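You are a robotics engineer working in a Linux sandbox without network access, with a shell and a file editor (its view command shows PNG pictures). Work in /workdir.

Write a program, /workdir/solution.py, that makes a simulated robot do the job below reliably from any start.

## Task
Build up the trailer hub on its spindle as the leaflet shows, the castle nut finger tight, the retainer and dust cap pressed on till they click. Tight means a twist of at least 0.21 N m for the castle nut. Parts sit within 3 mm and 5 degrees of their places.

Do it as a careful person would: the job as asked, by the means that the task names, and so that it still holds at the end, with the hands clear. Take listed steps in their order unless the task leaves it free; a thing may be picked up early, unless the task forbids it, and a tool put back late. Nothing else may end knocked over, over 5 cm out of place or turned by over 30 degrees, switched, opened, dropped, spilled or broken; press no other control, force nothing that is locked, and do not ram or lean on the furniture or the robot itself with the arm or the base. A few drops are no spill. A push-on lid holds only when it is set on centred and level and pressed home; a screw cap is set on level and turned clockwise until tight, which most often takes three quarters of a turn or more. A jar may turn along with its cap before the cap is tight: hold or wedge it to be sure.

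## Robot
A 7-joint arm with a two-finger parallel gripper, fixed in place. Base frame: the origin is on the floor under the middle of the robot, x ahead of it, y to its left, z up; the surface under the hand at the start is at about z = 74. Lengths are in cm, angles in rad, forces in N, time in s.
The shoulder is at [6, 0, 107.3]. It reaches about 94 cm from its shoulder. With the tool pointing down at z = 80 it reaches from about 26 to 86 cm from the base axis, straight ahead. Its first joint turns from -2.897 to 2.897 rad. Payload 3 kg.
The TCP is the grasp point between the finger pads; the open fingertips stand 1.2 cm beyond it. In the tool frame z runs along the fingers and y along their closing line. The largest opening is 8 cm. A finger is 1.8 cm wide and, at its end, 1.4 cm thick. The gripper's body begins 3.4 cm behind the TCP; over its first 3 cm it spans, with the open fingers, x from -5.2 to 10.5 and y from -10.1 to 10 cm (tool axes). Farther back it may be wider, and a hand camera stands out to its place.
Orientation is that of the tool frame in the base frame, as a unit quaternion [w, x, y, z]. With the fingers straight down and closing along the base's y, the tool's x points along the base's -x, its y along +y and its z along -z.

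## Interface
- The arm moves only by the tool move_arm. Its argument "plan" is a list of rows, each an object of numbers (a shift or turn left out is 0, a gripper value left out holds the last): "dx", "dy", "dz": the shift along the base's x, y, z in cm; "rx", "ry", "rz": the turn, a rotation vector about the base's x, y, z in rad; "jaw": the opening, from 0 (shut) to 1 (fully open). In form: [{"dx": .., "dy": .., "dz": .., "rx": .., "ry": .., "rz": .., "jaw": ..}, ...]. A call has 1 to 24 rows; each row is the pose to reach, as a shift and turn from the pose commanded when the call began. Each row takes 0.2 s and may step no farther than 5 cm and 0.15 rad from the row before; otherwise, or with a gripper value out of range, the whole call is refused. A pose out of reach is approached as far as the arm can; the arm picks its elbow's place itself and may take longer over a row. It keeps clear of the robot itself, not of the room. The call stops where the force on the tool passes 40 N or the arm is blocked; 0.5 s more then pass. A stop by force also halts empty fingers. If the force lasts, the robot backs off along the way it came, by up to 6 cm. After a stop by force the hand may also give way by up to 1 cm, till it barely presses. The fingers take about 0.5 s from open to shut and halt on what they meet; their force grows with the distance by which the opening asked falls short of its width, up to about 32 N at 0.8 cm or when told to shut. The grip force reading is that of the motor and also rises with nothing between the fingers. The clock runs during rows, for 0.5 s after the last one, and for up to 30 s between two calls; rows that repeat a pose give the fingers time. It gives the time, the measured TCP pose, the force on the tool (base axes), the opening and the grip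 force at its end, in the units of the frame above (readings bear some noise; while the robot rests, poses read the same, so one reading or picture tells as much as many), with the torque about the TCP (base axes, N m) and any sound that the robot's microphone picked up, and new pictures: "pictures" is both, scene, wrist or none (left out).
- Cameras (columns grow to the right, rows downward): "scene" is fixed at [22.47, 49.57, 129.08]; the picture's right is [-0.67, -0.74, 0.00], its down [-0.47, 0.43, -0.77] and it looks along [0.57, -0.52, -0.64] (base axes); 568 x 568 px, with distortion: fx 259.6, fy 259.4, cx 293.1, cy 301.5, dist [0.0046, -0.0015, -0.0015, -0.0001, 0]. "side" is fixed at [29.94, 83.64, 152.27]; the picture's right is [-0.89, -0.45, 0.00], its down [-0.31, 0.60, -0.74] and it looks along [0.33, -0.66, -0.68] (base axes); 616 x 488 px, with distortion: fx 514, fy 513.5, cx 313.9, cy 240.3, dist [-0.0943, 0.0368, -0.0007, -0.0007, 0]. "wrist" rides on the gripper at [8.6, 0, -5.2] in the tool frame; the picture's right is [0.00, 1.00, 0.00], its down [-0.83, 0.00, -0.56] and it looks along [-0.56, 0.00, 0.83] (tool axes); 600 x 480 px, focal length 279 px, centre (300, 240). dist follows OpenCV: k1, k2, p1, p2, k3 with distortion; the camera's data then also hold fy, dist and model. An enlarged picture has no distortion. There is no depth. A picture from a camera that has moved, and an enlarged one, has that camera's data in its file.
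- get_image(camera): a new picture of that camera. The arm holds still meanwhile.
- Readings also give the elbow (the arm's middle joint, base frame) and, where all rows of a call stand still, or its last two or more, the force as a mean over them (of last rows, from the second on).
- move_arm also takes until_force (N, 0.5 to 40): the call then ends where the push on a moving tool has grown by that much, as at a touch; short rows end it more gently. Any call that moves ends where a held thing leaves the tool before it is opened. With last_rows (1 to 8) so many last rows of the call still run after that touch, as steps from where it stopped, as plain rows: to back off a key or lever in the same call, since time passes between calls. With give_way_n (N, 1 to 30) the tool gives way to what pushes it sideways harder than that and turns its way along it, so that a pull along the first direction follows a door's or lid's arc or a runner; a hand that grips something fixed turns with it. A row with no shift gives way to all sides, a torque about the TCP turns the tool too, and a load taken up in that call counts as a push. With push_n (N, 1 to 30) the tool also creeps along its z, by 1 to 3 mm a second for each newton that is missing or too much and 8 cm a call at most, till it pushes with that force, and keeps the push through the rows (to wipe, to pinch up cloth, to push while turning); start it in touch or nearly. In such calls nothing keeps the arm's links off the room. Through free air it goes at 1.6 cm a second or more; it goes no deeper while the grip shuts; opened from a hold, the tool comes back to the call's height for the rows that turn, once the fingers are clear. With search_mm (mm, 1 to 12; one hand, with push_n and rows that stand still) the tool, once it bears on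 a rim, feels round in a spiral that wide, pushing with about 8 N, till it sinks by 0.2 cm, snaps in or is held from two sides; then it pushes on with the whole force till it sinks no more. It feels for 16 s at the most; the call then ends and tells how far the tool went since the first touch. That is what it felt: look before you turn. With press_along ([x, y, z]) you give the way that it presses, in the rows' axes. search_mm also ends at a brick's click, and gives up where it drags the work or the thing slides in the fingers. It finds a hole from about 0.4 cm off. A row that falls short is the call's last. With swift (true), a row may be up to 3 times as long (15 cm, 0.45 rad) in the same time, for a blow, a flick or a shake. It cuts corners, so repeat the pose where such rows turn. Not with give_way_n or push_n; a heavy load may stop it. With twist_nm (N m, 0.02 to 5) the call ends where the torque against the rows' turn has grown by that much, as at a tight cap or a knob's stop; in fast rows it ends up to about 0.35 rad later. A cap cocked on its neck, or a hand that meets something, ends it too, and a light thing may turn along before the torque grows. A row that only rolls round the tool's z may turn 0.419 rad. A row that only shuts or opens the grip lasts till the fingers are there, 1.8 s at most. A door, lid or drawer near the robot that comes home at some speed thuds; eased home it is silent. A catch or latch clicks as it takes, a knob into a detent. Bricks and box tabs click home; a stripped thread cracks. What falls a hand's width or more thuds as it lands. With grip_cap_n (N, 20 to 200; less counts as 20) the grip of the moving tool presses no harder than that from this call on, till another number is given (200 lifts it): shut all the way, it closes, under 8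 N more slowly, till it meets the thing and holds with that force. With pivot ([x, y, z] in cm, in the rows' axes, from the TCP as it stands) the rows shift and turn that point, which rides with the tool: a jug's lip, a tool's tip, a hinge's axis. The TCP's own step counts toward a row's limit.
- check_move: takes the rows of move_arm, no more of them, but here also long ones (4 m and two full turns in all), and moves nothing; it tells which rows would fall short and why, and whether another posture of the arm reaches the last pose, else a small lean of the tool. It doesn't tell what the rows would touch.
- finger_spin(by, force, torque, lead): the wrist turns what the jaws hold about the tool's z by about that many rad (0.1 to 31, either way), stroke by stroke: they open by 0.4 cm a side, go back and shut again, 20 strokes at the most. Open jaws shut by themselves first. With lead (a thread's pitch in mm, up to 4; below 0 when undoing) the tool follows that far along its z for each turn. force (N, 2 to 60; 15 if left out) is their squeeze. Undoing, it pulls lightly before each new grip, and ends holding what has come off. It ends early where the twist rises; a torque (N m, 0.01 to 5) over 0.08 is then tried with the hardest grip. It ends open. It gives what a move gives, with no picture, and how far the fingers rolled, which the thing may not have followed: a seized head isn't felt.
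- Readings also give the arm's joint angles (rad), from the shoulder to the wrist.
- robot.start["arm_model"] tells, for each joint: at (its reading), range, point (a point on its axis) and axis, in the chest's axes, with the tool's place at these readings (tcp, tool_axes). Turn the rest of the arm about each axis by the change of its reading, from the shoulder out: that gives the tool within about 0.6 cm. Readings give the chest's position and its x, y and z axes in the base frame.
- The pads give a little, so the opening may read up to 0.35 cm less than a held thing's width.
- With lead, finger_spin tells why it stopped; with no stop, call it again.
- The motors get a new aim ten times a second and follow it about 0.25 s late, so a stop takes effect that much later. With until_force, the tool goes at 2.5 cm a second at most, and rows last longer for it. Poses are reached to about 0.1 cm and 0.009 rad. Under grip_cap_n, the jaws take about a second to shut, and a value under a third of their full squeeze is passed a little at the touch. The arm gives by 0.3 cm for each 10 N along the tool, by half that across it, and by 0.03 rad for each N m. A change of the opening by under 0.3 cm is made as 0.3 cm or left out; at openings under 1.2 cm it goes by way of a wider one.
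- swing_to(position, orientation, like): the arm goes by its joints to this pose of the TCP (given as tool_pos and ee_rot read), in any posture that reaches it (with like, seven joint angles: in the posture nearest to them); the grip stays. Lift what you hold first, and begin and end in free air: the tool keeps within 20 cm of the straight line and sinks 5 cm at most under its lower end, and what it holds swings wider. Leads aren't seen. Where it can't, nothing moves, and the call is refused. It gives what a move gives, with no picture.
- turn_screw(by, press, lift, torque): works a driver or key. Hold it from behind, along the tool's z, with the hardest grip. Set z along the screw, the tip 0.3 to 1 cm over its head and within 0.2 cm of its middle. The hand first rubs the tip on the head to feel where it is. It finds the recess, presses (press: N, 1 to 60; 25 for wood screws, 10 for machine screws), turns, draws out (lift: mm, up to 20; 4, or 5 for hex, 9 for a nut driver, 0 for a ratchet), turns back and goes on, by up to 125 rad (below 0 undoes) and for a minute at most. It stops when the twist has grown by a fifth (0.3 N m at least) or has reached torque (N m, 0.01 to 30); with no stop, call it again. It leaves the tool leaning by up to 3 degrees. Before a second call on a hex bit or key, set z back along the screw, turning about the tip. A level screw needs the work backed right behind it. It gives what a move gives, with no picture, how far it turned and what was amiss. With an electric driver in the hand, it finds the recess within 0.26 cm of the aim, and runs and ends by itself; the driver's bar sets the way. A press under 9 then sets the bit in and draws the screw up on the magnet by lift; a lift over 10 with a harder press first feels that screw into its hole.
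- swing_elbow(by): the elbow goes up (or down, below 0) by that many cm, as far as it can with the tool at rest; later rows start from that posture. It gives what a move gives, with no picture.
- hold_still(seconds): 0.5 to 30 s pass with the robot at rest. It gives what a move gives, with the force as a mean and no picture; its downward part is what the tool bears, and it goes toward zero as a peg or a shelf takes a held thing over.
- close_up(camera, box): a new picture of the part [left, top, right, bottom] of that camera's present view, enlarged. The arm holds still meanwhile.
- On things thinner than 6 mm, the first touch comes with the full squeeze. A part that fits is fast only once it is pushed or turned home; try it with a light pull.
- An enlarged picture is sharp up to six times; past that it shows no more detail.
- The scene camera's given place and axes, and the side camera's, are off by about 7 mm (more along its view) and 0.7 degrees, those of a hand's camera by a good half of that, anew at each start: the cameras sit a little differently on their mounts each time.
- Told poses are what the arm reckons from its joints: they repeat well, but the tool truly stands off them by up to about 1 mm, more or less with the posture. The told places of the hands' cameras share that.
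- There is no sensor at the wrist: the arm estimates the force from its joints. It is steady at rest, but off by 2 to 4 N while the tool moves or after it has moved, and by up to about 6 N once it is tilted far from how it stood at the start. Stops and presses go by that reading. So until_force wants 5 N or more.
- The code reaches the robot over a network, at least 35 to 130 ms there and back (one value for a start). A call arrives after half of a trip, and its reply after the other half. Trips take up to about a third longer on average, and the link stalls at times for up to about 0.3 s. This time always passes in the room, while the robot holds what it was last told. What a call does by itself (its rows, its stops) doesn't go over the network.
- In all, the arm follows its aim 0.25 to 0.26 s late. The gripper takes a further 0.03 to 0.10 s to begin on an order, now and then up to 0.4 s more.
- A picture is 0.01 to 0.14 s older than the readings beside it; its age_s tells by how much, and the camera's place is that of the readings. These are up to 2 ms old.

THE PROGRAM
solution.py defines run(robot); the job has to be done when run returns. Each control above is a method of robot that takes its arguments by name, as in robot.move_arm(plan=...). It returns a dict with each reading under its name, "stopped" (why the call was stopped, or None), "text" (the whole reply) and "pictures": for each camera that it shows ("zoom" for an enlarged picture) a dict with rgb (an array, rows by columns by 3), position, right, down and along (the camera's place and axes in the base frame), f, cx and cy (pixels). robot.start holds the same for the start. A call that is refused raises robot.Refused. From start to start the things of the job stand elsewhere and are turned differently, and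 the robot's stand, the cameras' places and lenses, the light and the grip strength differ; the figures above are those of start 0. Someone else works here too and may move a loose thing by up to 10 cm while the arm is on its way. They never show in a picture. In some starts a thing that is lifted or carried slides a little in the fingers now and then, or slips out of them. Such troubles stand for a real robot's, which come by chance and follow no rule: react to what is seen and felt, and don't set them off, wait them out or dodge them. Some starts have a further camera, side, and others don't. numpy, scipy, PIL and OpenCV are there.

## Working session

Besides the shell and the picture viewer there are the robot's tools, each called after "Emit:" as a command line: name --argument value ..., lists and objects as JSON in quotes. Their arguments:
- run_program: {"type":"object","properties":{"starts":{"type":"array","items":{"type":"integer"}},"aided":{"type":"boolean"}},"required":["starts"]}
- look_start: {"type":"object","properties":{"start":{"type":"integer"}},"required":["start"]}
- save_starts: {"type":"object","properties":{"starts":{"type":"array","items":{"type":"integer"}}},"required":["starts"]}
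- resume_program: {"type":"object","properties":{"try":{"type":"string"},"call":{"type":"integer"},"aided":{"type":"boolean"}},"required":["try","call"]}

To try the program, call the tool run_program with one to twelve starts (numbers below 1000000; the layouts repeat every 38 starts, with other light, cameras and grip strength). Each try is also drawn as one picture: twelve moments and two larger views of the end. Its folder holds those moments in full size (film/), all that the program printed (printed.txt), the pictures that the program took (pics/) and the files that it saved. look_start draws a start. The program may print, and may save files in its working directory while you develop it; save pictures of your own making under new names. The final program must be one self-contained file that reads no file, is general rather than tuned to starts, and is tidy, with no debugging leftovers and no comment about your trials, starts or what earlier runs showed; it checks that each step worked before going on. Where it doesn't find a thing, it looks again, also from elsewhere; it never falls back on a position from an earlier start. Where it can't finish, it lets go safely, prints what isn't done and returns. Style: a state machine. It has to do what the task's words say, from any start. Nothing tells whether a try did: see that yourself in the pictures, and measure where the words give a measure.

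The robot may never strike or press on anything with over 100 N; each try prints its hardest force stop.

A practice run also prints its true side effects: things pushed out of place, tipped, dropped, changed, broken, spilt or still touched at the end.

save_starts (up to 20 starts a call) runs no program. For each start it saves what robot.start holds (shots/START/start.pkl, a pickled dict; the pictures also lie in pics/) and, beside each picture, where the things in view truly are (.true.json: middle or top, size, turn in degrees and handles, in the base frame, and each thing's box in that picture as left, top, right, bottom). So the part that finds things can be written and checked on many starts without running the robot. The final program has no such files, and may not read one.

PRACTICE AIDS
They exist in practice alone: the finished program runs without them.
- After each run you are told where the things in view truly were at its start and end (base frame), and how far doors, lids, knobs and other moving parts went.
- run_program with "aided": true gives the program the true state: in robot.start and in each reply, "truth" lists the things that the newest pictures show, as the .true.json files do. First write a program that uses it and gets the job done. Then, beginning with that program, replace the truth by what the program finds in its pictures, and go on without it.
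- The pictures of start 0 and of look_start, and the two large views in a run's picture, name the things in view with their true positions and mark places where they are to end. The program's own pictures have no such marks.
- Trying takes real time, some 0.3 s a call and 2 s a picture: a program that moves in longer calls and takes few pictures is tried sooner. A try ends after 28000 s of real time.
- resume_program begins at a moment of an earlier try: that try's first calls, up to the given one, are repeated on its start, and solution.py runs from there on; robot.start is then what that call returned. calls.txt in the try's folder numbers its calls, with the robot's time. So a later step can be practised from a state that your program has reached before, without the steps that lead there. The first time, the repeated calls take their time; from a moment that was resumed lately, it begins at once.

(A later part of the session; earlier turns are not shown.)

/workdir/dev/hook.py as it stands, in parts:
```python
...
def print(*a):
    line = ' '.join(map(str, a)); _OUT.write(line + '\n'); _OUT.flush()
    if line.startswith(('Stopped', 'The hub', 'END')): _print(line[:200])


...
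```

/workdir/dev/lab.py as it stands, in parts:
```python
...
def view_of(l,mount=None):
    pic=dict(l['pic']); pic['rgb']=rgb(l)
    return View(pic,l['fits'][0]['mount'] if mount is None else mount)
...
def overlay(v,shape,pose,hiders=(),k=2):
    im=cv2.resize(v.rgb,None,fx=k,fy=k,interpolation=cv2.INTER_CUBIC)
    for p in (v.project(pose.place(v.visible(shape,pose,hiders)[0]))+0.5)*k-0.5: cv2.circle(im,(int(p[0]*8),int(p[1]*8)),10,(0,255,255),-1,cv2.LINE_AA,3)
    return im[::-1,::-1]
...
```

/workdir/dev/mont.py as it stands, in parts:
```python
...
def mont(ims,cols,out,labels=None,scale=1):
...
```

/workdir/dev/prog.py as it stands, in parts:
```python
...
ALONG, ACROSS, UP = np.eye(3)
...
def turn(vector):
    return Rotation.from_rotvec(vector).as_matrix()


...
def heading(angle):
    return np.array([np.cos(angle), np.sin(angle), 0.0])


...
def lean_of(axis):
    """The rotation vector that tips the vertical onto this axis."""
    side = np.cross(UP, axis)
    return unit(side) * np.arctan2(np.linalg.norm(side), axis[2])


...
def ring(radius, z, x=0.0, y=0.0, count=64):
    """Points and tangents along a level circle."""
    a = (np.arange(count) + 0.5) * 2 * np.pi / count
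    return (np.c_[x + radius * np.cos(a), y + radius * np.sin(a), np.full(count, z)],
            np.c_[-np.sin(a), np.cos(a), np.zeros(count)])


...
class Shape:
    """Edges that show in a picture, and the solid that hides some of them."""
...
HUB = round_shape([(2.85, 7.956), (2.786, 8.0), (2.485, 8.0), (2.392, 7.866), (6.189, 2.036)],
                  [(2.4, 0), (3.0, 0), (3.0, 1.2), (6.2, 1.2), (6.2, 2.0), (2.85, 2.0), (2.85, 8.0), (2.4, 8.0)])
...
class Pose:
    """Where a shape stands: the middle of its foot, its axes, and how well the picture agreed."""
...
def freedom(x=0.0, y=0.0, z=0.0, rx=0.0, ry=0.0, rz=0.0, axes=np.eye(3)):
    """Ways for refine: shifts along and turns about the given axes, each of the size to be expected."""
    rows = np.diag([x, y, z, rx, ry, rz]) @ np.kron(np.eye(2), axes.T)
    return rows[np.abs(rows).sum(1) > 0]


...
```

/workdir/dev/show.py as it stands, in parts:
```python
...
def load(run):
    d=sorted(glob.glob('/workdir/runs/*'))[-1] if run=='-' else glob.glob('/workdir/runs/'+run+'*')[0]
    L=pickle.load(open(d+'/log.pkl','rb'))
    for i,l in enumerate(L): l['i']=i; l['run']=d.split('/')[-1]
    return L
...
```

```bash
cd /workdir && cat src/d_job.py; cat dev/build.py
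```

```text
# ---------------------------------------------------------------- the job

SPINDLE_TOP = BENCH + SPINDLE.height
HUB_RIM = BENCH + WHEEL_HUB.seat + HUB.height
CLEAR_HEIGHT = SPINDLE_TOP + 6.0         # with the TCP this high the hand passes over everything
SURVEY_HEIGHT = BENCH + 36.0
VIEWPOINTS = [(-24, 0), (-2, 0), (-12, 22), (-12, -22), (-36, 18), (-36, -18)]   # ahead of, left of the spindle
NUT_TORQUE, NUT_PITCH = 0.35, 1.5
GOOD_MATCH = 0.5
TRIES_PER_PART = 10


class GiveUp(Exception):
    """The job can't be finished."""


class Job:
    """The state machine. Each state is a method that does one step, checks it and names the next state."""

    def __init__(self, robot):
        self.robot, self.arm = robot, Arm(robot)
        self.eye = Eye(self.arm)
        self.todo = list(PARTS)
        self.places = {}                 # where the loose parts lie
        self.tries = dict.fromkeys(PARTS, 0)
        self.spindle = self.leaflet = self.chart = None
        self.part = self.grasp = self.held = None      # held is the part's pose in the tool frame

    def run(self):
        state = self.find_spindle
        try:
            while state:
                try:
                    state = state()
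                except (Interrupted, self.robot.Refused):
                    state = self.recover
        except GiveUp as reason:
            self.stop(reason)

    # ---- what is known about the bench

    @property
    def fitted(self):
        return [part for part in PARTS if part not in self.todo]

    @property
    def work_axes(self):
        return tool_axes(bearing(self.spindle.foot))

    def seat_of(self, part):
        return Pose(self.spindle.foot + part.seat * UP)

    def hiders(self):
        """What stands on the plate and may hide an edge."""
        return [(SPINDLE.inside, self.spindle)] + [(part.shape.inside, self.seat_of(part)) for part in self.fitted]

    def columns(self, without=(), fitted=()):
        """The obstacles on the bench, as upright cylinders."""
        middle = self.spindle.foot[:2]
        columns = [(*middle, 1.25, SPINDLE_TOP - 1.5), (*middle, 0.95, SPINDLE_TOP), (*middle, 3.5, BENCH + 3.8)]
        columns += [(*corner[:2], 1.6, BENCH + 0.8)
                    for corner in self.spindle.place(box_points((-3.6, 3.6), (-5.6, 5.6), (0, 0), 3.6))]
        for part in PARTS:
            if part in self.fitted or part in fitted:
                columns += part.columns(self.seat_of(part).foot)
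            elif part in self.places and part not in without:
                columns += part.columns(self.places[part].foot)
        return columns

    def grasp_of(self, part, without=(), fitted=()):
        return plan_grasp(part, self.places[part], self.columns((part, *without), fitted), self.leaflet)

    def carrying_height(self):
        return max(CLEAR_HEIGHT - 1, SPINDLE_TOP + 3.0 + self.held.foot[2])

    # ---- looking

    def sight_spindle(self, guess, reach):
        view = self.eye.close(SPINDLE, guess, reach + 0.5)
        pose = search(view, SPINDLE, guess, lattice(*[(way, reach, reach / 8) for way in np.eye(3)]), blur=2.5)
        pose = refine(view, SPINDLE, pose, freedom(0.5, 0.5, 0.5, 0.015, 0.015, 0.03))
        points = view.visible(SPINDLE, pose)[0]
        return view, pose, points, view.project(pose.place(points))

    def sight_leaflet(self, chart):
        """The leaflet's foot is where the bench's green ends behind the spindle."""
        strips = self.spindle.place(lattice((ACROSS, 14, 1.0))[:, None] + np.outer(np.arange(8, 34, 0.25), ALONG))
        green = cv2.blur(chart.view.sample(chart.colours["green"], strips), (5, 1)) > 0.5
        ends = 8 + 0.25 * (green * np.arange(green.shape[1])).max(1)
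        return Pose(self.spindle.place(np.percentile(ends, 60) * ALONG), self.spindle.axes)

    def sight_loose(self, parts, guess, reach):
        """Which of these parts lies near the guess, and how: (part, pose), or None."""
        view = self.eye.close(parts[0].shape, guess, reach + (3.5 if parts[0].shape is WASHER else 0.7))
        fits = [(part, self.fit_loose(view, part, guess, reach)) for part in parts]
        part, pose = max(fits, key=lambda fit: fit[1].match)
        return (part, pose) if pose.match > GOOD_MATCH else None

    def fit_loose(self, view, part, guess, reach):
        shape, sight = part.shape, view.camera()[0] - guess.foot
        turns = np.outer(np.arange(0, shape.period or 0.1, 0.13), UP)
        fits = []
        for height in (0, 0.8, REST_HEIGHT) if shape is WASHER else (0, 0.8):
            pose = Pose(guess.foot + sight * (BENCH + height - guess.foot[2]) / sight[2])
            if height == 0.8 and level_distance(pose.foot, self.spindle.foot) > 9:
                continue
            pose = search(view, shape, pose, level_grid(reach, 0.1), turns, self.hiders(), blur=2.5)
            fits.append(refine(view, shape, pose, freedom(0.3, 0.3, 0.02, rz=0.1 * bool(shape.period)), self.hiders()))
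        pose = max(fits, key=lambda fit: fit.match)
        if shape is WASHER:
            pose.axes = turn(self.rail_yaw(view, pose) * UP)
        return pose

    @staticmethod
    def rail_yaw(view, washer):
        """The direction in which the wooden rest is longest."""
        offsets = level_grid(5.0, 0.2)
        wood = view.sample(view.colours()["wood"], (washer.foot - 0.8 * UP + offsets)[None])[0]
        wood *= np.linalg.norm(offsets, axis=1) < 5.0
        if wood.sum() < 50:
            return 0.0
        spread = np.cov(offsets[:, :2].T, aweights=wood)
        return 0.5 * np.arctan2(2 * spread[0, 1], spread[0, 0] - spread[1, 1])

    def update_places(self, chart):
        """Checks the places of the loose parts against a wide picture, and looks closer at what is new."""
        ahead, aside, _ = np.moveaxis(self.leaflet.local(chart.grid), -1, 0)
        allowed = ((ahead < 0) | (np.abs(aside) > 30)) & (level_distance(chart.grid, self.spindle.foot) > 3.5)
        seen = set()
        for look in ("seal", "retainer", "washer", "hub", "nut", "cap", "bearing"):
            alike = [part for part in self.todo if part.look == look]
            candidates = chart.places(look, allowed) if alike else []
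            seen.update(part for part in alike if part in self.places
                        and any(level_distance(foot, self.places[part].foot) < 1.2 for _, foot in candidates))
            for score, foot in candidates:
                missing = [part for part in alike if part not in seen]
                if not missing or score < 0.5 and all(part in self.places for part in missing):
                    break
                if any(level_distance(foot, self.places[part].foot) < part.shape.radius + 1 for part in seen):
                    continue
                guess = Pose(foot + UP * (REST_HEIGHT if look == "washer" else 0))
                found = self.sight_loose(missing, guess, 2.0 if look == "hub" else 1.2)
                if found:
                    self.places[found[0]] = found[1]
                    seen.add(found[0])

    def sight_held(self):
        """The part's pose in the tool frame, or None if it isn't between the fingers."""
        part, hand = self.part, self.arm.pose
        squash = np.diag([1, min((self.arm.opening + 0.06) / part.width, 1) if part.squash else 1, 1])
        guess = Pose(hand.place(self.held.foot), hand.axes @ squash @ self.held.axes)
        view = self.eye.close(part.shape, guess, 0.8)
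        along, across, out = hand.axes.T
        shifts = lattice((along, 0.9, 0.07), (out, 1.5, 0.07)) + 0.9 * out
        pose = search(view, part.shape, guess, shifts, np.outer(span(0.4, 0.08), across), self.hiders())
        ways = freedom(0.2, 0.03, 0.1, 0.01, 0.03, 0.03 * bool(part.shape.period), hand.axes)
        pose = refine(view, part.shape, pose, ways, self.hiders())
        axes = np.linalg.inv(hand.axes @ squash) @ pose.axes
        return Pose(hand.local(pose.foot), axes) if pose.match > GOOD_MATCH else None

    def sight_fitted(self, part):
        """The part's pose on the spindle, or None if it doesn't show there."""
        self.arm.travel(at_height(self.spindle.foot, CLEAR_HEIGHT + 1), self.work_axes, CLEAR_HEIGHT)
        shape, seat = part.shape, self.seat_of(part)
        view = self.eye.close(shape, seat, 1.0)
        turns = np.outer(np.arange(0, shape.period or 0.1, 0.1), UP)
        shifts = level_grid(0.1, 0.05)[:, None] + np.outer(np.arange(-0.3, 2.0, 0.08), UP)
        pose = search(view, shape, seat, shifts.reshape(-1, 3), turns, self.hiders())
        pose = refine(view, shape, pose, freedom(0.03, 0.03, 0.2, 0.02, 0.02, 0.05 * bool(shape.period)), self.hiders())
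        return pose if pose.match > GOOD_MATCH else None

    # ---- states

    def find_spindle(self):
        view = self.eye.first
        for angle in (0.4, -0.1, 0.9, -0.6, 1.4, None):
            for _, foot in BenchMap(view).places("spindle"):
                close = self.eye.close(SPINDLE_AND_PLATE, Pose(foot), 4.0)
                turns = np.outer(bearing(foot) + np.arange(-np.pi / 2, np.pi / 2, 0.05), UP)
                pose = search(close, SPINDLE_AND_PLATE, Pose(foot), level_grid(3.5, 0.2), turns, blur=2.5)
                pose = refine(close, SPINDLE_AND_PLATE, pose, freedom(1, 1, 0.4, 0.007, 0.007, 0.1), reaches=(6, 4, 4))
                if pose.match > 0.35:
                    self.spindle = Pose(at_height(pose.foot, BENCH), turn(pose.yaw * UP))
                    return self.calibrate
            if angle is not None:
                self.arm.travel(at_height(SHOULDER + 33 * heading(angle), SURVEY_HEIGHT), tool_axes(angle), SURVEY_HEIGHT)
                view = self.eye.wide()
        raise GiveUp("the spindle wasn't found")

    def calibrate(self):
        facing, sightings = bearing(self.spindle.foot), []
        for back, above, roll in ((16, 17, 0), (0, 12, -1.5), (0, 8, 2.6), (0, 2, 1.5), (0, 2, -1.2), (0, 1, 0)):
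            position = at_height(self.spindle.foot - back * heading(facing), SPINDLE_TOP + above)
            self.arm.travel(position, tool_axes(facing + roll), position[2])
            sighting = self.sight_spindle(self.spindle, 1.0 if len(sightings) < 3 else 0.4)
            if sighting[1].match > 0.35:
                sightings.append(sighting)
                self.spindle = self.eye.calibrate(sightings)
        if len(sightings) < 4:
            raise GiveUp("the spindle couldn't be measured")
        return self.survey

    def survey(self):
        """Looks over the bench, from further places as long as a part is missing."""
        for ahead, aside in VIEWPOINTS:
            out = (self.spindle.place(np.array([ahead, aside, 0])) - SHOULDER) * [1, 1, 0]
            position = at_height(SHOULDER + unit(out) * np.clip(np.linalg.norm(out), 30, 72), SURVEY_HEIGHT)
            self.arm.travel(position, tool_axes(self.spindle.yaw), CLEAR_HEIGHT)
            chart = BenchMap(self.eye.wide())
            if (ahead, aside) == VIEWPOINTS[0]:
                self.chart, self.leaflet = chart, self.leaflet or self.sight_leaflet(chart)
            self.update_places(chart)
            if all(part in self.places for part in self.todo):
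                break
        if self.todo[0] not in self.places:
            raise GiveUp(f"the {self.todo[0].name} wasn't found")
        return self.choose

    def choose(self):
        """Picks the next part, or first one that the hub would shut in, or the hub where it is in the way."""
        def cost(part, **changes):
            grasp = self.grasp_of(part, **changes)
            return grasp.cost if grasp else 999.0

        self.part = self.todo[0]
        if self.part is WHEEL_HUB:
            for part in self.todo[1:]:
                if part in self.places and self.tries[part] < 3 and cost(part, fitted=[WHEEL_HUB]) > cost(part) + 2:
                    self.part = part
                    break
        if self.part is not WHEEL_HUB and WHEEL_HUB in self.places and self.tries[WHEEL_HUB] < 3:
            if cost(self.part) > cost(self.part, without=[WHEEL_HUB]) + 4:
                self.part = WHEEL_HUB
        return self.approach

    def approach(self):
        """Hovers over the part and looks again, since it may have been moved."""
        part = self.part
        self.tries[part] += 1
        if self.tries[part] > TRIES_PER_PART:
            raise GiveUp(f"the {part.name} couldn't be fitted")
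        for _ in range(3):
            place, self.grasp = self.places[part], self.grasp_of(part)
            if not self.grasp:
                raise GiveUp(f"the {part.name} is out of reach")
            self.arm.jaws(self.grasp.opening)
            self.arm.travel(place.foot + self.grasp.shift + 7 * UP, self.grasp.axes, CLEAR_HEIGHT)
            found = self.sight_loose([part], place, 1.5)
            if not found:
                break
            self.places[part] = found[1]
            if np.linalg.norm(found[1].foot - place.foot) < 0.7:
                return self.grip
        del self.places[part]
        return self.survey

    def grip(self):
        part, grasp, arm = self.part, self.grasp, self.arm
        place = self.places.pop(part)
        if arm.move(place.foot + grasp.shift + 1.5 * UP, grasp.axes, 0.5, until_force=8):
            return self.recover
        found = self.sight_loose([part], place, 0.6)
        if not found:
            return self.recover
        place = found[1]
        arm.go(place.foot + grasp.shift + 1.5 * UP, grasp.axes)
        if arm.feel_down(place.foot + grasp.shift, grasp.axes) > 0.35:
            return self.recover
        arm.jaws(part.width - part.squash if part.squash else 0)
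        if not -0.6 < arm.opening - part.width + part.squash < 0.6:
            return self.recover
        axes = arm.axes.T @ (place.axes if part.shape.period else turn(grasp.yaw * UP))
        self.held = Pose(arm.pose.local(place.foot) * [1, 0, 1], axes)
        arm.go(arm.position + 2 * UP, step=1.0)
        return self.carry if part is self.todo[0] and not grasp.tilt else self.set_down

    def set_down(self):
        """Stands the part on a free spot, where it can be gripped from straight above."""
        arm, part = self.arm, self.part
        pose = plan_set_down(part, arm.pose, self.held, self.chart, self.columns(), self.leaflet)
        if not pose:
            raise GiveUp(f"there is no room to put down the {part.name}")
        position, axes = pose
        arm.travel(position + 2 * UP, axes, self.carrying_height())
        arm.feel_down(position, axes)
        self.places[part] = Pose(at_height(arm.pose.place(self.held.foot), BENCH), arm.axes @ self.held.axes)
        self.let_go()
        return self.survey

    def carry(self):
        """Brings the part over the spindle and measures how it sits in the fingers."""
        self.arm.travel(at_height(self.spindle.foot, self.carrying_height()), self.work_axes, self.carrying_height())
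        held = self.sight_held()
        if not held:
            return self.recover
        self.held = held
        return self.put_on

    def tool_pose_for(self, foot):
        """The tool's position and axes with the held part level and its foot at that point."""
        axes = turn(-lean_of(self.work_axes @ self.held.axes[:, 2])) @ self.work_axes
        return foot - axes @ self.held.foot, axes

    def put_on(self):
        """Lowers the part over the spindle as far as the hand can follow, or till it bears.
        A ring that catches on an edge tips in the fingers: it is levelled and tried nearer to that edge."""
        arm, part, middle = self.arm, self.part, self.spindle.foot
        top = max([SPINDLE_TOP] + [self.seat_of(other).foot[2] + other.shape.height for other in self.fitted])
        arm.go(*self.tool_pose_for(at_height(middle, top + 0.8)), step=1.0, settle=1)
        floor = HUB_RIM + TIP + 0.1 if WHEEL_HUB in self.fitted else SPINDLE_TOP - 3.0
        for force in (6, 7, 8, 10, 12, 15):
            position, axes = self.tool_pose_for(at_height(middle, BENCH + part.touch))
            arm.feel_down(at_height(position, max(position[2] - 0.5, floor)), axes, force)
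            if arm.position[2] < max(position[2], floor) + 0.25:
                return {"slip": self.release, "screw": self.screw, "press": self.press}[part.fitting]
            self.held = self.sight_held()
            if not self.held:
                return self.recover
            foot, lean = arm.pose.place(self.held.foot), (arm.axes @ self.held.axes[:, 2]) * [1, 1, 0]
            middle = foot - 0.03 * unit(lean) * (0.03 < np.linalg.norm(lean) < 0.2)
            arm.go(*self.tool_pose_for(middle + 0.8 * UP), step=0.5, settle=1)
        return self.carry

    def release(self):
        self.let_go()
        return self.inspect

    def screw(self):
        for _ in range(4):
            reply = self.arm.read(self.robot.finger_spin(by=31, force=15, torque=NUT_TORQUE, lead=NUT_PITCH))
            if reply["stopped"]:
                break
        self.let_go()
        return self.inspect

    def press(self):
        for force in (10, 20, 30, 30):
            if self.arm.push(force):
                break
        self.let_go()
        self.arm.move(self.arm.position + 4.4 * UP)
        return self.inspect

    def inspect(self):
        part = self.part
        pose = self.sight_fitted(part)
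        if not pose or pose.foot[2] - self.seat_of(part).foot[2] > 0.25 or pose.tilt > 0.07:
            raise GiveUp(f"the {part.name} isn't in its place")
        self.todo.remove(part)
        return self.survey if self.todo else self.finish

    def recover(self):
        self.let_go()
        self.arm.move(at_height(self.arm.position, max(self.arm.position[2], CLEAR_HEIGHT)), step=2.0)
        return self.survey

    def finish(self):
        self.arm.move(at_height(self.arm.position, SURVEY_HEIGHT))
        print("The hub is built up.")

    def let_go(self):
        self.arm.jaws(self.part.width + 2.3)
        self.held = None

    def stop(self, reason):
        print(f"Stopped: {reason}. Not fitted: {', '.join(part.name for part in self.todo)}.")


def run(robot):
    Job(robot).run()
import sys,re
src=''.join(open(f'/workdir/src/{n}.py').read() for n in ('a_vision','b_arm','c_plan','d_job'))
open('/workdir/dev/prog.py','w').write(src)
if 'final' not in sys.argv:
    st=src[src.index('# ---- states'):]
    if '# ---- helpers' in st: st=st[:st.index('# ---- helpers')]
    states=[n for n in re.findall(r'    def (\w+)\(self\):',st) if n!='let_go']
    src+='\nSTATES_FOR_HOOK='+repr(states)+open('/workdir/dev/hook.py').read()
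    for a in sys.argv[1:]:
        src+='\n'+open(a).read()
open('/workdir/solution.py','w').write(src)
compile(src,'solution.py','exec'); print('built',len(src.splitlines()))
```

```bash
cd /workdir && cat dev/hook.py dev/summ.py dev/show.py dev/lab.py dev/x_lib.py dev/o_t.py; ls runs | tail -30; python dev/build.py final
```

```text
# ======== development hook (never part of the final program)
import pickle as _pk, time as _tm
np.set_printoptions(precision=2, suppress=True, linewidth=200)
_LOG = []
_OUT = open('dev.txt', 'w'); _print = print; _BRIEF = []


def print(*a):
    line = ' '.join(map(str, a)); _OUT.write(line + '\n'); _OUT.flush()
    if line.startswith(('Stopped', 'The hub', 'END')): _print(line[:200])


_LAST = {}
_NAMES = {id(v): k for k, v in list(globals().items()) if isinstance(v, Shape)}
_TRUE = {"SEAL": "seal", "NARROW_END_UP": "bearing", "WIDE_END_UP": "bearing", "HUB": "hub", "WASHER": "washer", "NUT": "castle", "RETAINER": "retainer", "CAP": "cap"}


class _Spy:
    def __init__(s, robot):
        s._r = robot; s.start = robot.start; s.Refused = robot.Refused; s.n = 0

    def __getattr__(s, name):
        f = getattr(s._r, name)

        def call(**kw):
            try:
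                r = f(**kw)
            except s._r.Refused as e:
                print('   REFUSED', name, str(e)[:200]); raise
            s.n += 1; _LAST['n'] = s.n
            if 'tool_pos' in r: _LAST['r'] = r
            if name in ('get_image', 'close_up'):
                pic = dict(list(r['pictures'].values())[0])
                pic['rgb'] = cv2.imencode('.png', pic['rgb'])[1]
                _LOG.append(dict(pic=pic, truth=r.get('truth'), n=s.n, state=_LAST.get('state'), fits=[],
                                 p=_LAST.get('r', s.start)['tool_pos'], q=_LAST.get('r', s.start)['ee_rot']))
            else:
                odd = {k: v for k, v in r.items() if k in ('stopped', 'heard', 'fingers rolled') and v or 'reach' in k}
                if odd or 'push_n' in kw or name == 'finger_spin':
                    print('     ', s.n, name, {k: v for k, v in kw.items() if k != 'plan'}, 'p', r['tool_pos'], 'F', r['force'], 'op', r['opening'], str(odd).replace("'stopped': ", '').replace('stopped in ', '').replace('the force on the tool changed by as much as was asked', 'touch').replace('; the commanded pose is now the measured one', '')[:70])
            return r
        return call


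_refine = refine


def refine(view, shape, pose, ways, hiders=(), **kw):
    out = _refine(view, shape, pose, ways, hiders, **kw)
    name = _NAMES.get(id(shape), '?'); e = _LOG[-1]; note = ''
    if e['truth'] and name in _TRUE:
        ts = [t for t in e['truth'] if _TRUE[name] in t['name']]
        if ts:
            mid = out.place(shape.height / 2 * UP)
            t = min(ts, key=lambda t: np.linalg.norm(mid - t['centre']))
            note = f"err {mid - t['centre']} true tilt {t['tilt']}"
    e['fits'].append(dict(shape=name, foot=out.foot.copy(), axes=out.axes.copy(), match=out.match, mount=view.mount.copy(), start=(pose.foot.copy(), pose.axes.copy()), ways=ways,
                          px=view.project(out.place(view.visible(shape, out, hiders)[0]))))
    print(f"    fit[{len(_LOG) - 1}] {name} {out.foot} tilt {np.degrees(out.tilt):.1f} m {out.match:.2f} s {pose.match:.2f} {note}")
    return out


def _wrap(name):
    f = getattr(Job, name)

    def state(self):
        _LAST['state'] = name + ' ' + (self.part.name if self.part else '')
        r = _LAST.get('r', {})
        print(f"[{_LAST.get('n')}] t={r.get('time')} {_LAST['state']} p {self.arm.position} op {self.arm.opening}" + (f" held {self.held.foot} {self.held.axes[:, 2]}" if self.held else ''))
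        try:
            return f(self)
        except (Interrupted, GiveUp) as e:
            print('   !!', type(e).__name__, e); raise
        finally:
            if name == 'calibrate': print('    mount', self.eye.mount * [1, 1, 1, 100, 100, 100], 'spindle', self.spindle.foot, round(self.spindle.yaw, 3))
            if name == 'approach' and self.grasp: g = self.grasp; print(f"    grasp yaw {wrap(g.yaw - bearing(self.arm.position)):.2f} tilt {g.tilt} shift {g.shift} room {g.room:.1f}")
            if name == 'survey' and self.leaflet and 'leaf' not in _LAST: _LAST['leaf'] = 1; print('    leaflet', self.spindle.local(self.leaflet.foot))
    setattr(Job, name, state)


for _n in STATES_FOR_HOOK:
    _wrap(_n)


def run(robot):
    job = Job(_Spy(robot))
    try:
        job.run()
    finally:
        print('END t', _LAST.get('r', {}).get('time'), 'calls', _LAST.get('n'), 'pictures', len(_LOG), 'cpu', round(_tm.process_time()))
        _pk.dump(_LOG, open('log.pkl', 'wb'))
import sys,glob,re
for d in sorted(glob.glob('/workdir/runs/'+sys.argv[1]+'*'),key=lambda d:(d[:17],int(re.search(r'start(\d+)',d).group(1)))):
    try: T=open(d+'/dev.txt').read().splitlines()
    except OSError: continue
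    ev=[];st='';n=0
    for l in T:
        m=re.match(r'\[(\w+)\] t=\S+ (\w+) ?(.*?) p \[',l)
        if m:
            n=m.group(1); st=m.group(2)+':'+''.join(w[:3] for w in m.group(3).split()[-2:])
            if m.group(2) not in('find_spindle','calibrate','survey','choose','approach','grip','carry','put_on','release','inspect','screw','press','finish'): ev.append(f'{n}{st}')
        elif '!!' in l: ev.append('!'+('LEFT' if 'left the tool' in l else '40N' if '40 N' in l else l.split('!! ')[1][:50]))
        elif 'REFUSED' in l: ev.append('REFUSED')
        elif 'touch' in l and st.startswith('put_on:inn'): ev.append('c')
        elif 'push_n' in l and 'heard' in l: ev.append('snap'+re.search(r"'push_n': (\d+)",l).group(1))
        elif "'thud'" in l: ev.append('thud')
    print(d.split('/')[-1],' '.join(ev)[:int(sys.argv[2]) if len(sys.argv)>2 else 420],'|',T[-2][:40],T[-1][4:])
import sys,glob,cv2; sys.path.insert(0,'/workdir/dev')
from mont import *
def load(run):
    d=sorted(glob.glob('/workdir/runs/*'))[-1] if run=='-' else glob.glob('/workdir/runs/'+run+'*')[0]
    L=pickle.load(open(d+'/log.pkl','rb'))
    for i,l in enumerate(L): l['i']=i; l['run']=d.split('/')[-1]
    return L
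def rgb(l): return cv2.imdecode(l['pic']['rgb'],1)
def draw(l,over=True):
    im=rgb(l)
    if over and l['fits']:
        f=max(l['fits'],key=lambda f:f['match'])
        for p in f['px']: cv2.circle(im,(int(p[0]*8),int(p[1]*8)),8,(255,0,255),-1,cv2.LINE_AA,3)
    return im[::-1,::-1]
def label(l): return f"{l['run']} {l['i']} {l['state']} "+' '.join(f"{f['match']:.2f}" for f in l['fits'])
if __name__=='__main__':
    S=[]
    for a in sys.argv[1:]:
        if ':' not in a: continue
        run,sel=a.split(':',1); L=load(run)
        S+=[L[i] for i in eval(sel)] if sel[0] in '[r' and not sel[:3]=='rec' else [l for l in L if sel in (l['state'] or '')]
    cols=4 if len(S)>6 else 3
    mont([draw(l,'raw' not in sys.argv) for l in S],min(cols,len(S)),'/tmp/m1.png',[label(l) for l in S],scale=0.7 if len(S)>6 else 1)
import sys,importlib; sys.path.insert(0,'/workdir/dev')
from show import *
from prog import *
import prog
np.set_printoptions(precision=3,suppress=True,linewidth=180)
def view_of(l,mount=None):
    pic=dict(l['pic']); pic['rgb']=rgb(l)
    return View(pic,l['fits'][0]['mount'] if mount is None else mount)
def hand_of(l): return Pose(np.array(l['p'],float),Rotation.from_quat(np.roll(l['q'],-1)).as_matrix())
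def overlay(v,shape,pose,hiders=(),k=2):
    im=cv2.resize(v.rgb,None,fx=k,fy=k,interpolation=cv2.INTER_CUBIC)
    for p in (v.project(pose.place(v.visible(shape,pose,hiders)[0]))+0.5)*k-0.5: cv2.circle(im,(int(p[0]*8),int(p[1]*8)),10,(0,255,255),-1,cv2.LINE_AA,3)
    return im[::-1,::-1]
def visible_mask(v,shape,pose,hiders=()):
    pts=v.visible(shape,pose,hiders)[0]
    keys={tuple(p) for p in pts}
    return np.array([tuple(p) in keys for p in shape.points])
def fit_params(make,par,sig,items,reaches=(8,6,4,3,3,2,2)):
    """items: (view,pose,ways)"""
    par=np.array(par,float); sig=np.array(sig,float); p0=par.copy(); xs=[np.zeros(len(w)) for _,_,w in items]
    for reach in reaches:
        sh=make(par); C=[]
        for (v,pose,w),x in zip(items,xs):
            P=pose.moved(x@w,sh.height/2); m=visible_mask(v,sh,P)
            px,n=v.normals(P,sh.points[m],sh.tangents[m]); o,ok=v.edges(px,n,reach)
            C.append((np.where(m)[0][ok],(px+o[:,None]*n)[ok],n[ok],m.sum()))
        J=[(make(par+0.01*e).points-sh.points)/0.01 for e in np.eye(len(par))]
        def res(z,parts=False):
            pts=sh.points+np.tensordot(z[:len(par)]-par,J,1); k=len(par); R=[]
            for (v,pose,w),(idx,t,n,_) in zip(items,C):
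                x=z[k:k+len(w)]; k+=len(w)
                R.append(((v.project(pose.moved(x@w,sh.height/2).place(pts[idx]))-t)*n).sum(1))
            return R if parts else np.concatenate(R+[(z[:len(par)]-p0)/sig*0.5,z[len(par):]*0.5])
        z=least_squares(res,np.r_[par,np.concatenate(xs)],loss='cauchy',f_scale=0.3*reach,max_nfev=8).x
        R=res(z,True); k=len(par); par=z[:k]
        for i,x in enumerate(xs): xs[i]=z[k:k+len(x)]; k+=len(x)
    sh=make(par)
    return par,[pose.moved(x@w,sh.height/2) for (v,pose,w),x in zip(items,xs)],[round((np.abs(r)<1.2).sum()/c[3],2) for r,c in zip(R,C)],(R,C)
class X:
    def __init__(s,robot):
        s.r=robot; s.arm=Arm(robot); s.n=0
    def truth(s,name,near=None,save=None):
        rep=s.r.get_image(camera='wrist')
        if save: cv2.imwrite(save+'.png',rep['pictures']['wrist']['rgb'][::-1,::-1,::-1])
        ts=[t for t in rep['truth'] if name in t['name'] and 'rest' not in t['name']]
        if not ts: return None
        near=s.arm.position if near is None else near
        t=min(ts,key=lambda t:level_distance(np.array(t['centre']),near))
        return np.array(t['centre']),t['tilt'],t['yaw']
def run(robot):
    arm=Arm(robot); arm.jaws(4.5)
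    spot=np.array([48,-28,74.0]); yaw=bearing(spot)
    for tilts,yaw in (((0.3,0.4,0.5,0.6,0.75,0.9),yaw),((-0.7,-0.85,-1.0,-1.15,-1.3,-1.45),yaw+0.0)):
        arm.travel(at_height(spot,BENCH+8),tool_axes(yaw),100); out=[]
        for t in tilts:
            arm.move(at_height(spot,BENCH+8),tool_axes(yaw,t)); z0=arm.position[2]
            st=arm.move(at_height(spot,BENCH+0.8),step=0.3,until_force=6)
            model=max(1.2*np.cos(t)+0.9*abs(np.sin(t)),(10.5 if t>0 else 5.2)*abs(np.sin(t))-3.4*np.cos(t))
            out.append((t,round(arm.position[2]-BENCH,2),round(model,2),round(np.arccos(-arm.axes[2,2]),2),(st or '')[17:50]))
            if t in(-1.15,0.6): cv2.imwrite(f'v{t}.png',robot.get_image(camera='scene')['pictures']['scene']['rgb'][...,::-1])
            arm.move(at_height(spot,BENCH+8))
        for o in out: _print(*o)
016_start0
017_start0
018_start1
018_start2
018_start3
018_start4
019_start0
019_start1
019_start5
019_start6
019_start7
019_start8
020_start10
020_start11
020_start12
020_start13
020_start14
020_start15
020_start16
020_start17
020_start18
020_start19
020_start3
020_start9
021_start10
022_start10
023_start1
024_start1
025_start1
026_start1
built 1057
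```

View /workdir/start0/pics/000_scene.png

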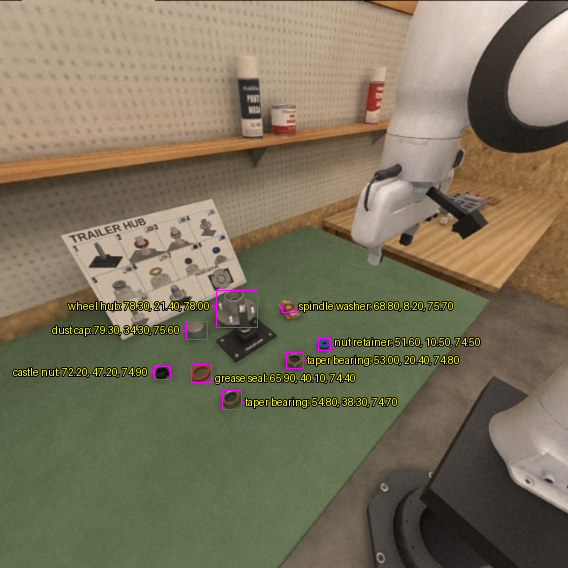

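Emit:
run_program --starts '[38]' --aided false

```text
start 38: the program ran to its end; ended at 135 s after 91 calls; force stops 0; side effects: hub body is still touched; picture: runs/027_start38/film.png
truly, at the start (base frame, cm): grease seal middle [65.9, 40.1, 74.4], turned -76.0 degrees; taper bearing middle [54.8, 38.3, 74.7], turned -135.0 degrees; wheel hub middle [78.3, 21.4, 78.0], turned 174.0 degrees; taper bearing middle [53.0, 20.4, 74.8], turned 64.0 degrees; spindle washer middle [68.8, 8.3, 75.7], turned 73.0 degrees; castle nut middle [72.1, 47.2, 74.9], turned 79.0 degrees; nut retainer middle [51.6, 10.5, 74.5], turned 12.0 degrees; dust cap middle [79.3, 34.3, 75.6], turned 13.0 degrees
truly, at the end (base frame, cm): grease seal middle [68.0, 25.0, 78.2], turned -119.0 degrees; taper bearing middle [68.0, 25.0, 79.5], turned -157.0 degrees; wheel hub middle [68.3, 24.0, 91.4], turned 165.0 degrees; taper bearing middle [53.0, 20.4, 74.8], turned 64.0 degrees; spindle washer middle [68.8, 8.3, 75.7], turned 73.0 degrees; castle nut middle [72.1, 47.2, 74.9], turned 79.0 degrees; nut retainer middle [51.6, 10.5, 74.5], turned 12.0 degrees; dust cap middle [79.3, 34.3, 75.6], turned 13.0 degrees; washer rest middle [68.8, 8.3, 74.8], turned -17.0 degrees; leaflet middle [100.6, 30.0, 87.3], turned -90.0 degrees
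Stopped: the wheel hub isn't in its place. Not fitted: wheel hub, outer bearing, spindle washer, castle nut, nut retainer, dust cap.
```

View /workdir/runs/027_start38/film.png

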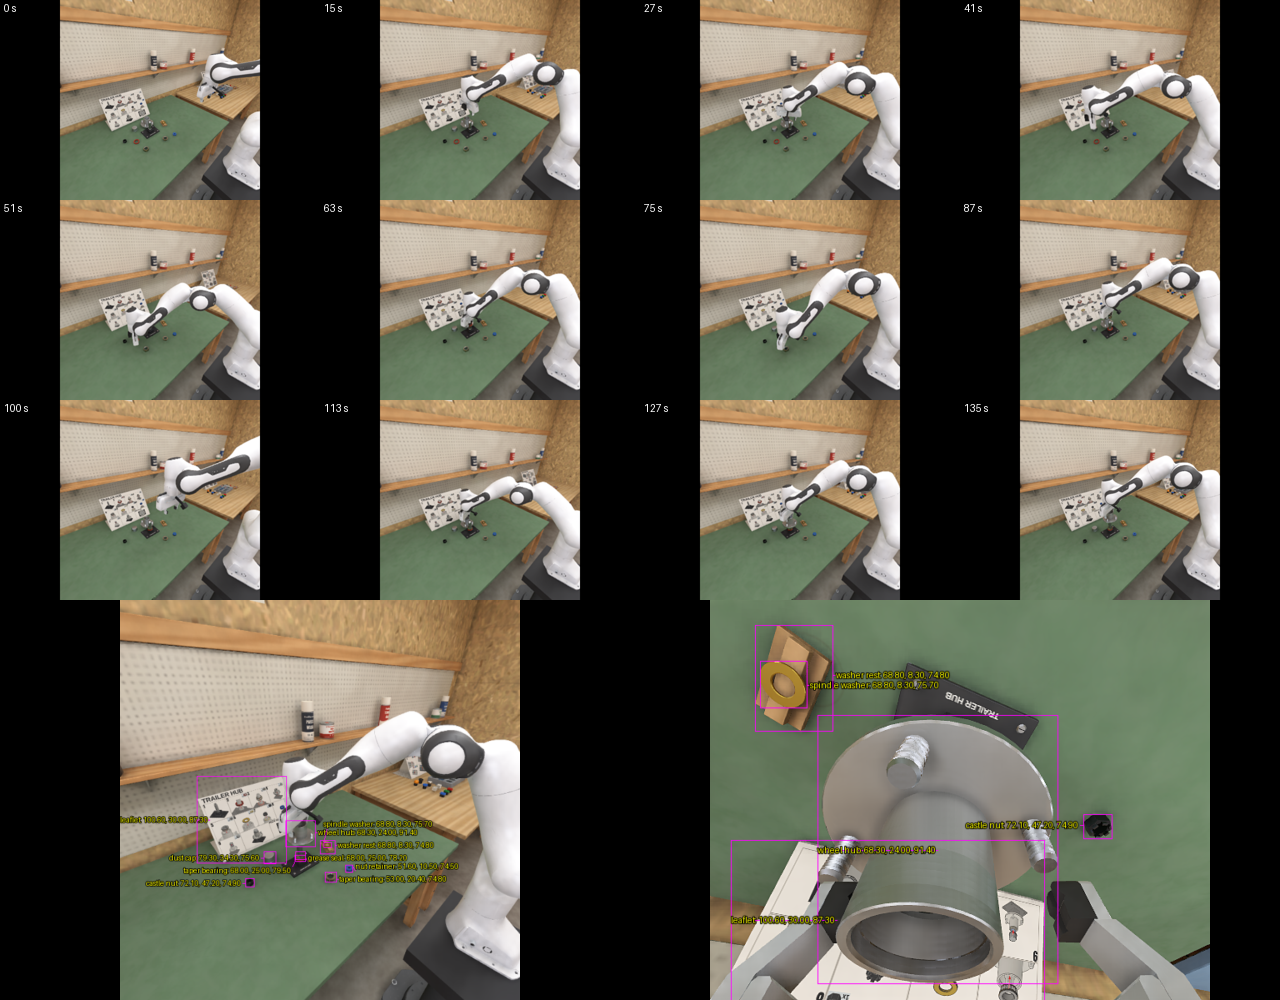

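```bash
cd /workdir/runs/027_start38 && ls . pics | head -80; tail -22 calls.txt | cut -c1-260
```

```text
.:
calls.txt
film
film.png
pics
printed.txt
solution.py

pics:
000_scene.json
000_scene.png
000_side.json
000_side.png
000_wrist.json
000_wrist.png
001_wrist.json
001_wrist.png
002_zoom.json
002_zoom.png
005_zoom.json
005_zoom.png
007_zoom.json
007_zoom.png
011_zoom.json
011_zoom.png
014_zoom.json
014_zoom.png
017_zoom.json
017_zoom.png
019_zoom.json
019_zoom.png
023_wrist.json
023_wrist.png
024_zoom.json
024_zoom.png
025_zoom.json
025_zoom.png
026_zoom.json
026_zoom.png
027_zoom.json
027_zoom.png
028_zoom.json
028_zoom.png
029_zoom.json
029_zoom.png
030_zoom.json
030_zoom.png
031_zoom.json
031_zoom.png
036_zoom.json
036_zoom.png
038_zoom.json
038_zoom.png
047_zoom.json
047_zoom.png
056_zoom.json
056_zoom.png
059_wrist.json
059_wrist.png
064_zoom.json
064_zoom.png
066_zoom.json
066_zoom.png
075_zoom.json
075_zoom.png
083_zoom.json
083_zoom.png
086_wrist.json
086_wrist.png
087_zoom.json
087_zoom.png
092_zoom.json
092_zoom.png
094_zoom.json
094_zoom.png
103_zoom.json
103_zoom.png
112_zoom.json
112_zoom.png
70 100.1 s get_image
71 100.4 s close_up
72 103.8 s move_arm
73 106.9 s move_arm
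74 109.0 s move_arm
75 109.0 s close_up
76 112.2 s move_arm
77 112.3 s close_up
78 113.2 s move_arm
79 114.9 s move_arm
80 116.4 s move_arm
81 117.5 s move_arm
82 119.1 s move_arm
83 120.6 s move_arm
84 120.7 s close_up
85 122.5 s move_arm
86 127.0 s move_arm
87 132.0 s move_arm
88 132.9 s move_arm
89 134.1 s move_arm
90 135.2 s move_arm
91 135.3 s close_up
```

```bash
cd /workdir/runs/027_start38 && cat ../../dev/mont.py; python -c "
import cv2,numpy as np,json
ims=[cv2.imread(f'pics/{n}_zoom.png')[::-1,::-1] for n in ('094','103','112')]
cv2.imwrite('/tmp/m1.png',np.hstack(ims))
for n in ('094','103','112'): print(json.load(open(f'pics/{n}_zoom.json')))
"; ls film
```

```text
import pickle,sys,numpy as np
from PIL import Image, ImageDraw
def mont(ims,cols,out,labels=None,scale=1):
    h=max(i.shape[0] for i in ims); w=max(i.shape[1] for i in ims)
    rows=(len(ims)+cols-1)//cols
    M=Image.new('RGB',(cols*w,rows*h))
    d=ImageDraw.Draw(M)
    for k,i in enumerate(ims):
        M.paste(Image.fromarray(np.ascontiguousarray(i)),((k%cols)*w,(k//cols)*h))
        if labels: d.text(((k%cols)*w+4,(k//cols)*h+4),str(labels[k]),fill=(255,255,0))
    if scale!=1: M=M.resize((int(M.width*scale),int(M.height*scale)),Image.LANCZOS)
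    M.save(out)
{'position': [70.95, 16.84, 87.38], 'right': [-0.5209, 0.8536, 0.0043], 'down': [0.706, 0.428, 0.5643], 'along': [0.4799, 0.297, -0.8256], 'f': 380.5, 'cx': 304.1, 'cy': 195.0, 'age_s': 0.121}
{'position': [59.99, 21.73, 102.09], 'right': [-0.377, 0.9262, 0.0003], 'down': [0.7661, 0.3116, 0.562], 'along': [0.5205, 0.2121, -0.8271], 'f': 363.9, 'cx': 303.9, 'cy': 167.0, 'age_s': 0.119}
{'position': [59.93, 21.81, 99.21], 'right': [-0.3719, 0.9283, -0.0017], 'down': [0.7653, 0.3077, 0.5653], 'along': [0.5253, 0.209, -0.8248], 'f': 643.9, 'cx': 304.6, 'cy': 353.1, 'age_s': 0.104}
00_0s.png
01_15s.png
02_27s.png
03_41s.png
04_51s.png
05_63s.png
06_75s.png
07_87s.png
08_100s.png
09_113s.png
10_127s.png
11_135s.png
```

View /tmp/m1.png

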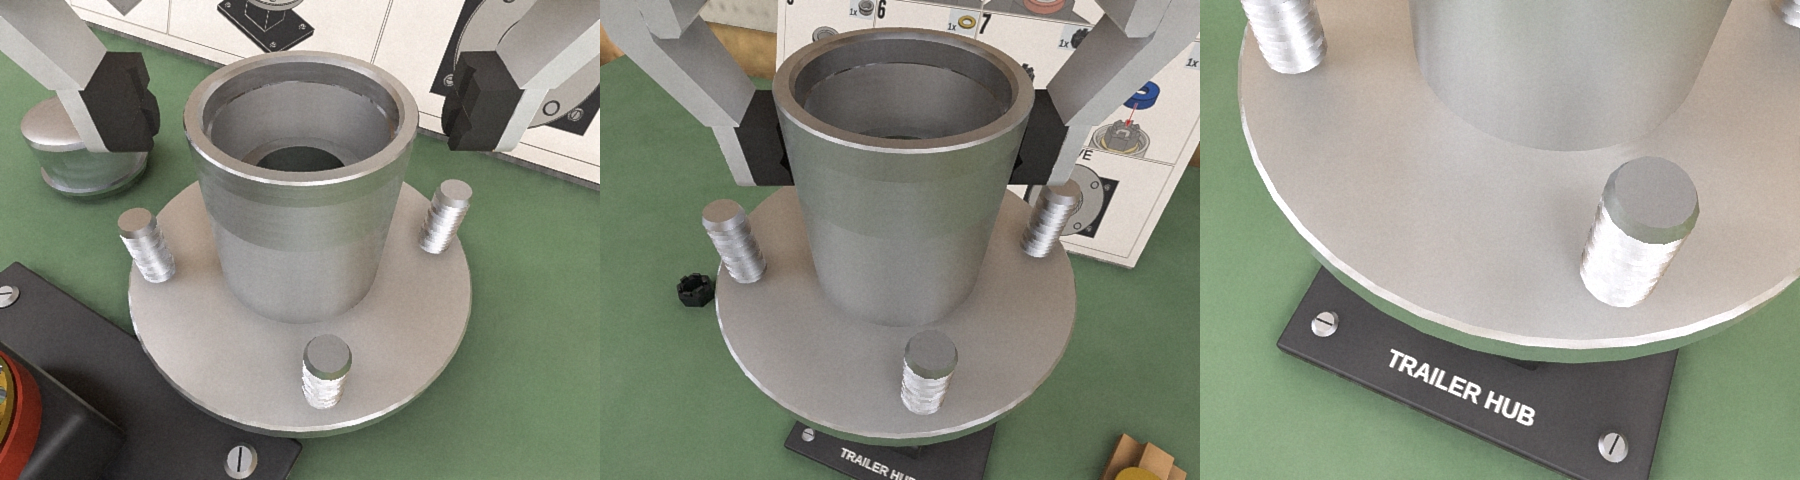

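```bash
cd /workdir/runs/027_start38 && python -c "
import cv2,numpy as np
ims=[cv2.imread(f'film/{n}.png') for n in ('09_113s','10_127s','11_135s')]
print(ims[0].shape)
h,w=ims[0].shape[:2]
cv2.imwrite('/tmp/m1.png',np.hstack([cv2.resize(i[int(h*.42):int(h*.74),int(w*.28):int(w*.6)],(500,500),interpolation=cv2.INTER_CUBIC) for i in ims]))
"; cat printed.txt | head
```

```text
(400, 640, 3)
Stopped: the wheel hub isn't in its place. Not fitted: wheel hub, outer bearing, spindle washer, castle nut, nut retainer, dust cap.
```

View /tmp/m1.png

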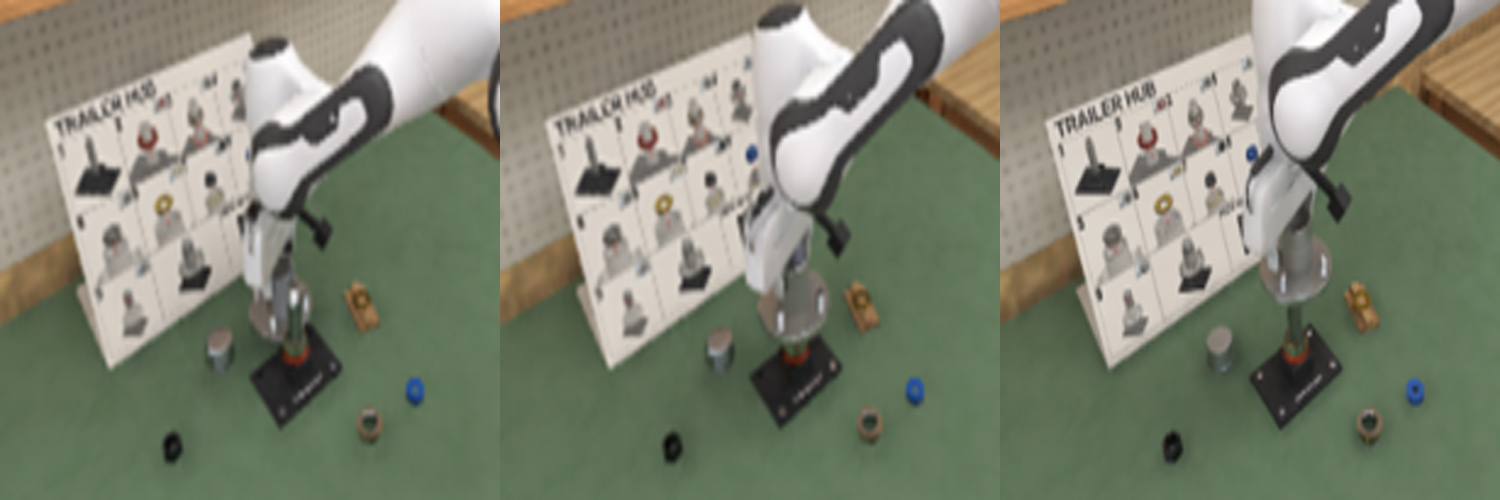

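```bash
cd /workdir && cat > dev/t_stud.py <<'E'
from lab import *
items=[];ims=[]
for run in ('019_start0','019_start1','019_start5','020_start12','020_start13','020_start16'):
    for l in load(run):
        if l['state'] in('approach wheel hub','grip wheel hub','carry wheel hub') and l['fits'] and l['fits'][0]['shape']=='HUB':
            f=max(l['fits'],key=lambda f:f['match']); t=[t for t in l['truth'] if 'wheel hub' in t['name']][0]
            if f['match']<0.6: continue
            v=view_of(l); P=Pose(f['foot'],turn(lean_of(f['axes'][:,2]))@turn(np.radians(t['yaw'])*UP))
            items.append((v,P,freedom(0.05,0.05,0.05,0.005,0.005,0.03)))
print(len(items), t)
def make(par,phase=0):
    R,z,r=par
    e=[ring(*q) for q in [(2.85, 7.956), (2.786, 8.0), (2.485, 8.0), (2.392, 7.866), (6.189, 2.036)]]
    e+=[ring(r,z,*(R*heading(phase+k*np.pi/2)[:2]),count=16) for k in range(4)]
    return Shape(e,HUB.inside,6.2,8.0,np.pi/2)
for v,P,_ in items[:6]: ims.append(overlay(v,make([4.8,5.4,0.45]),P,k=1))
mont(ims,3,'/tmp/m1.png')
E
python dev/t_stud.py
```

```text
24 {'name': 'wheel hub', 'centre': [68.1, 20.0, 94.2], 'size': [12.4, 12.4, 8.0], 'yaw': -127.0, 'tilt': 0, 'foot_top_z': [90.1, 98.2]}
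```

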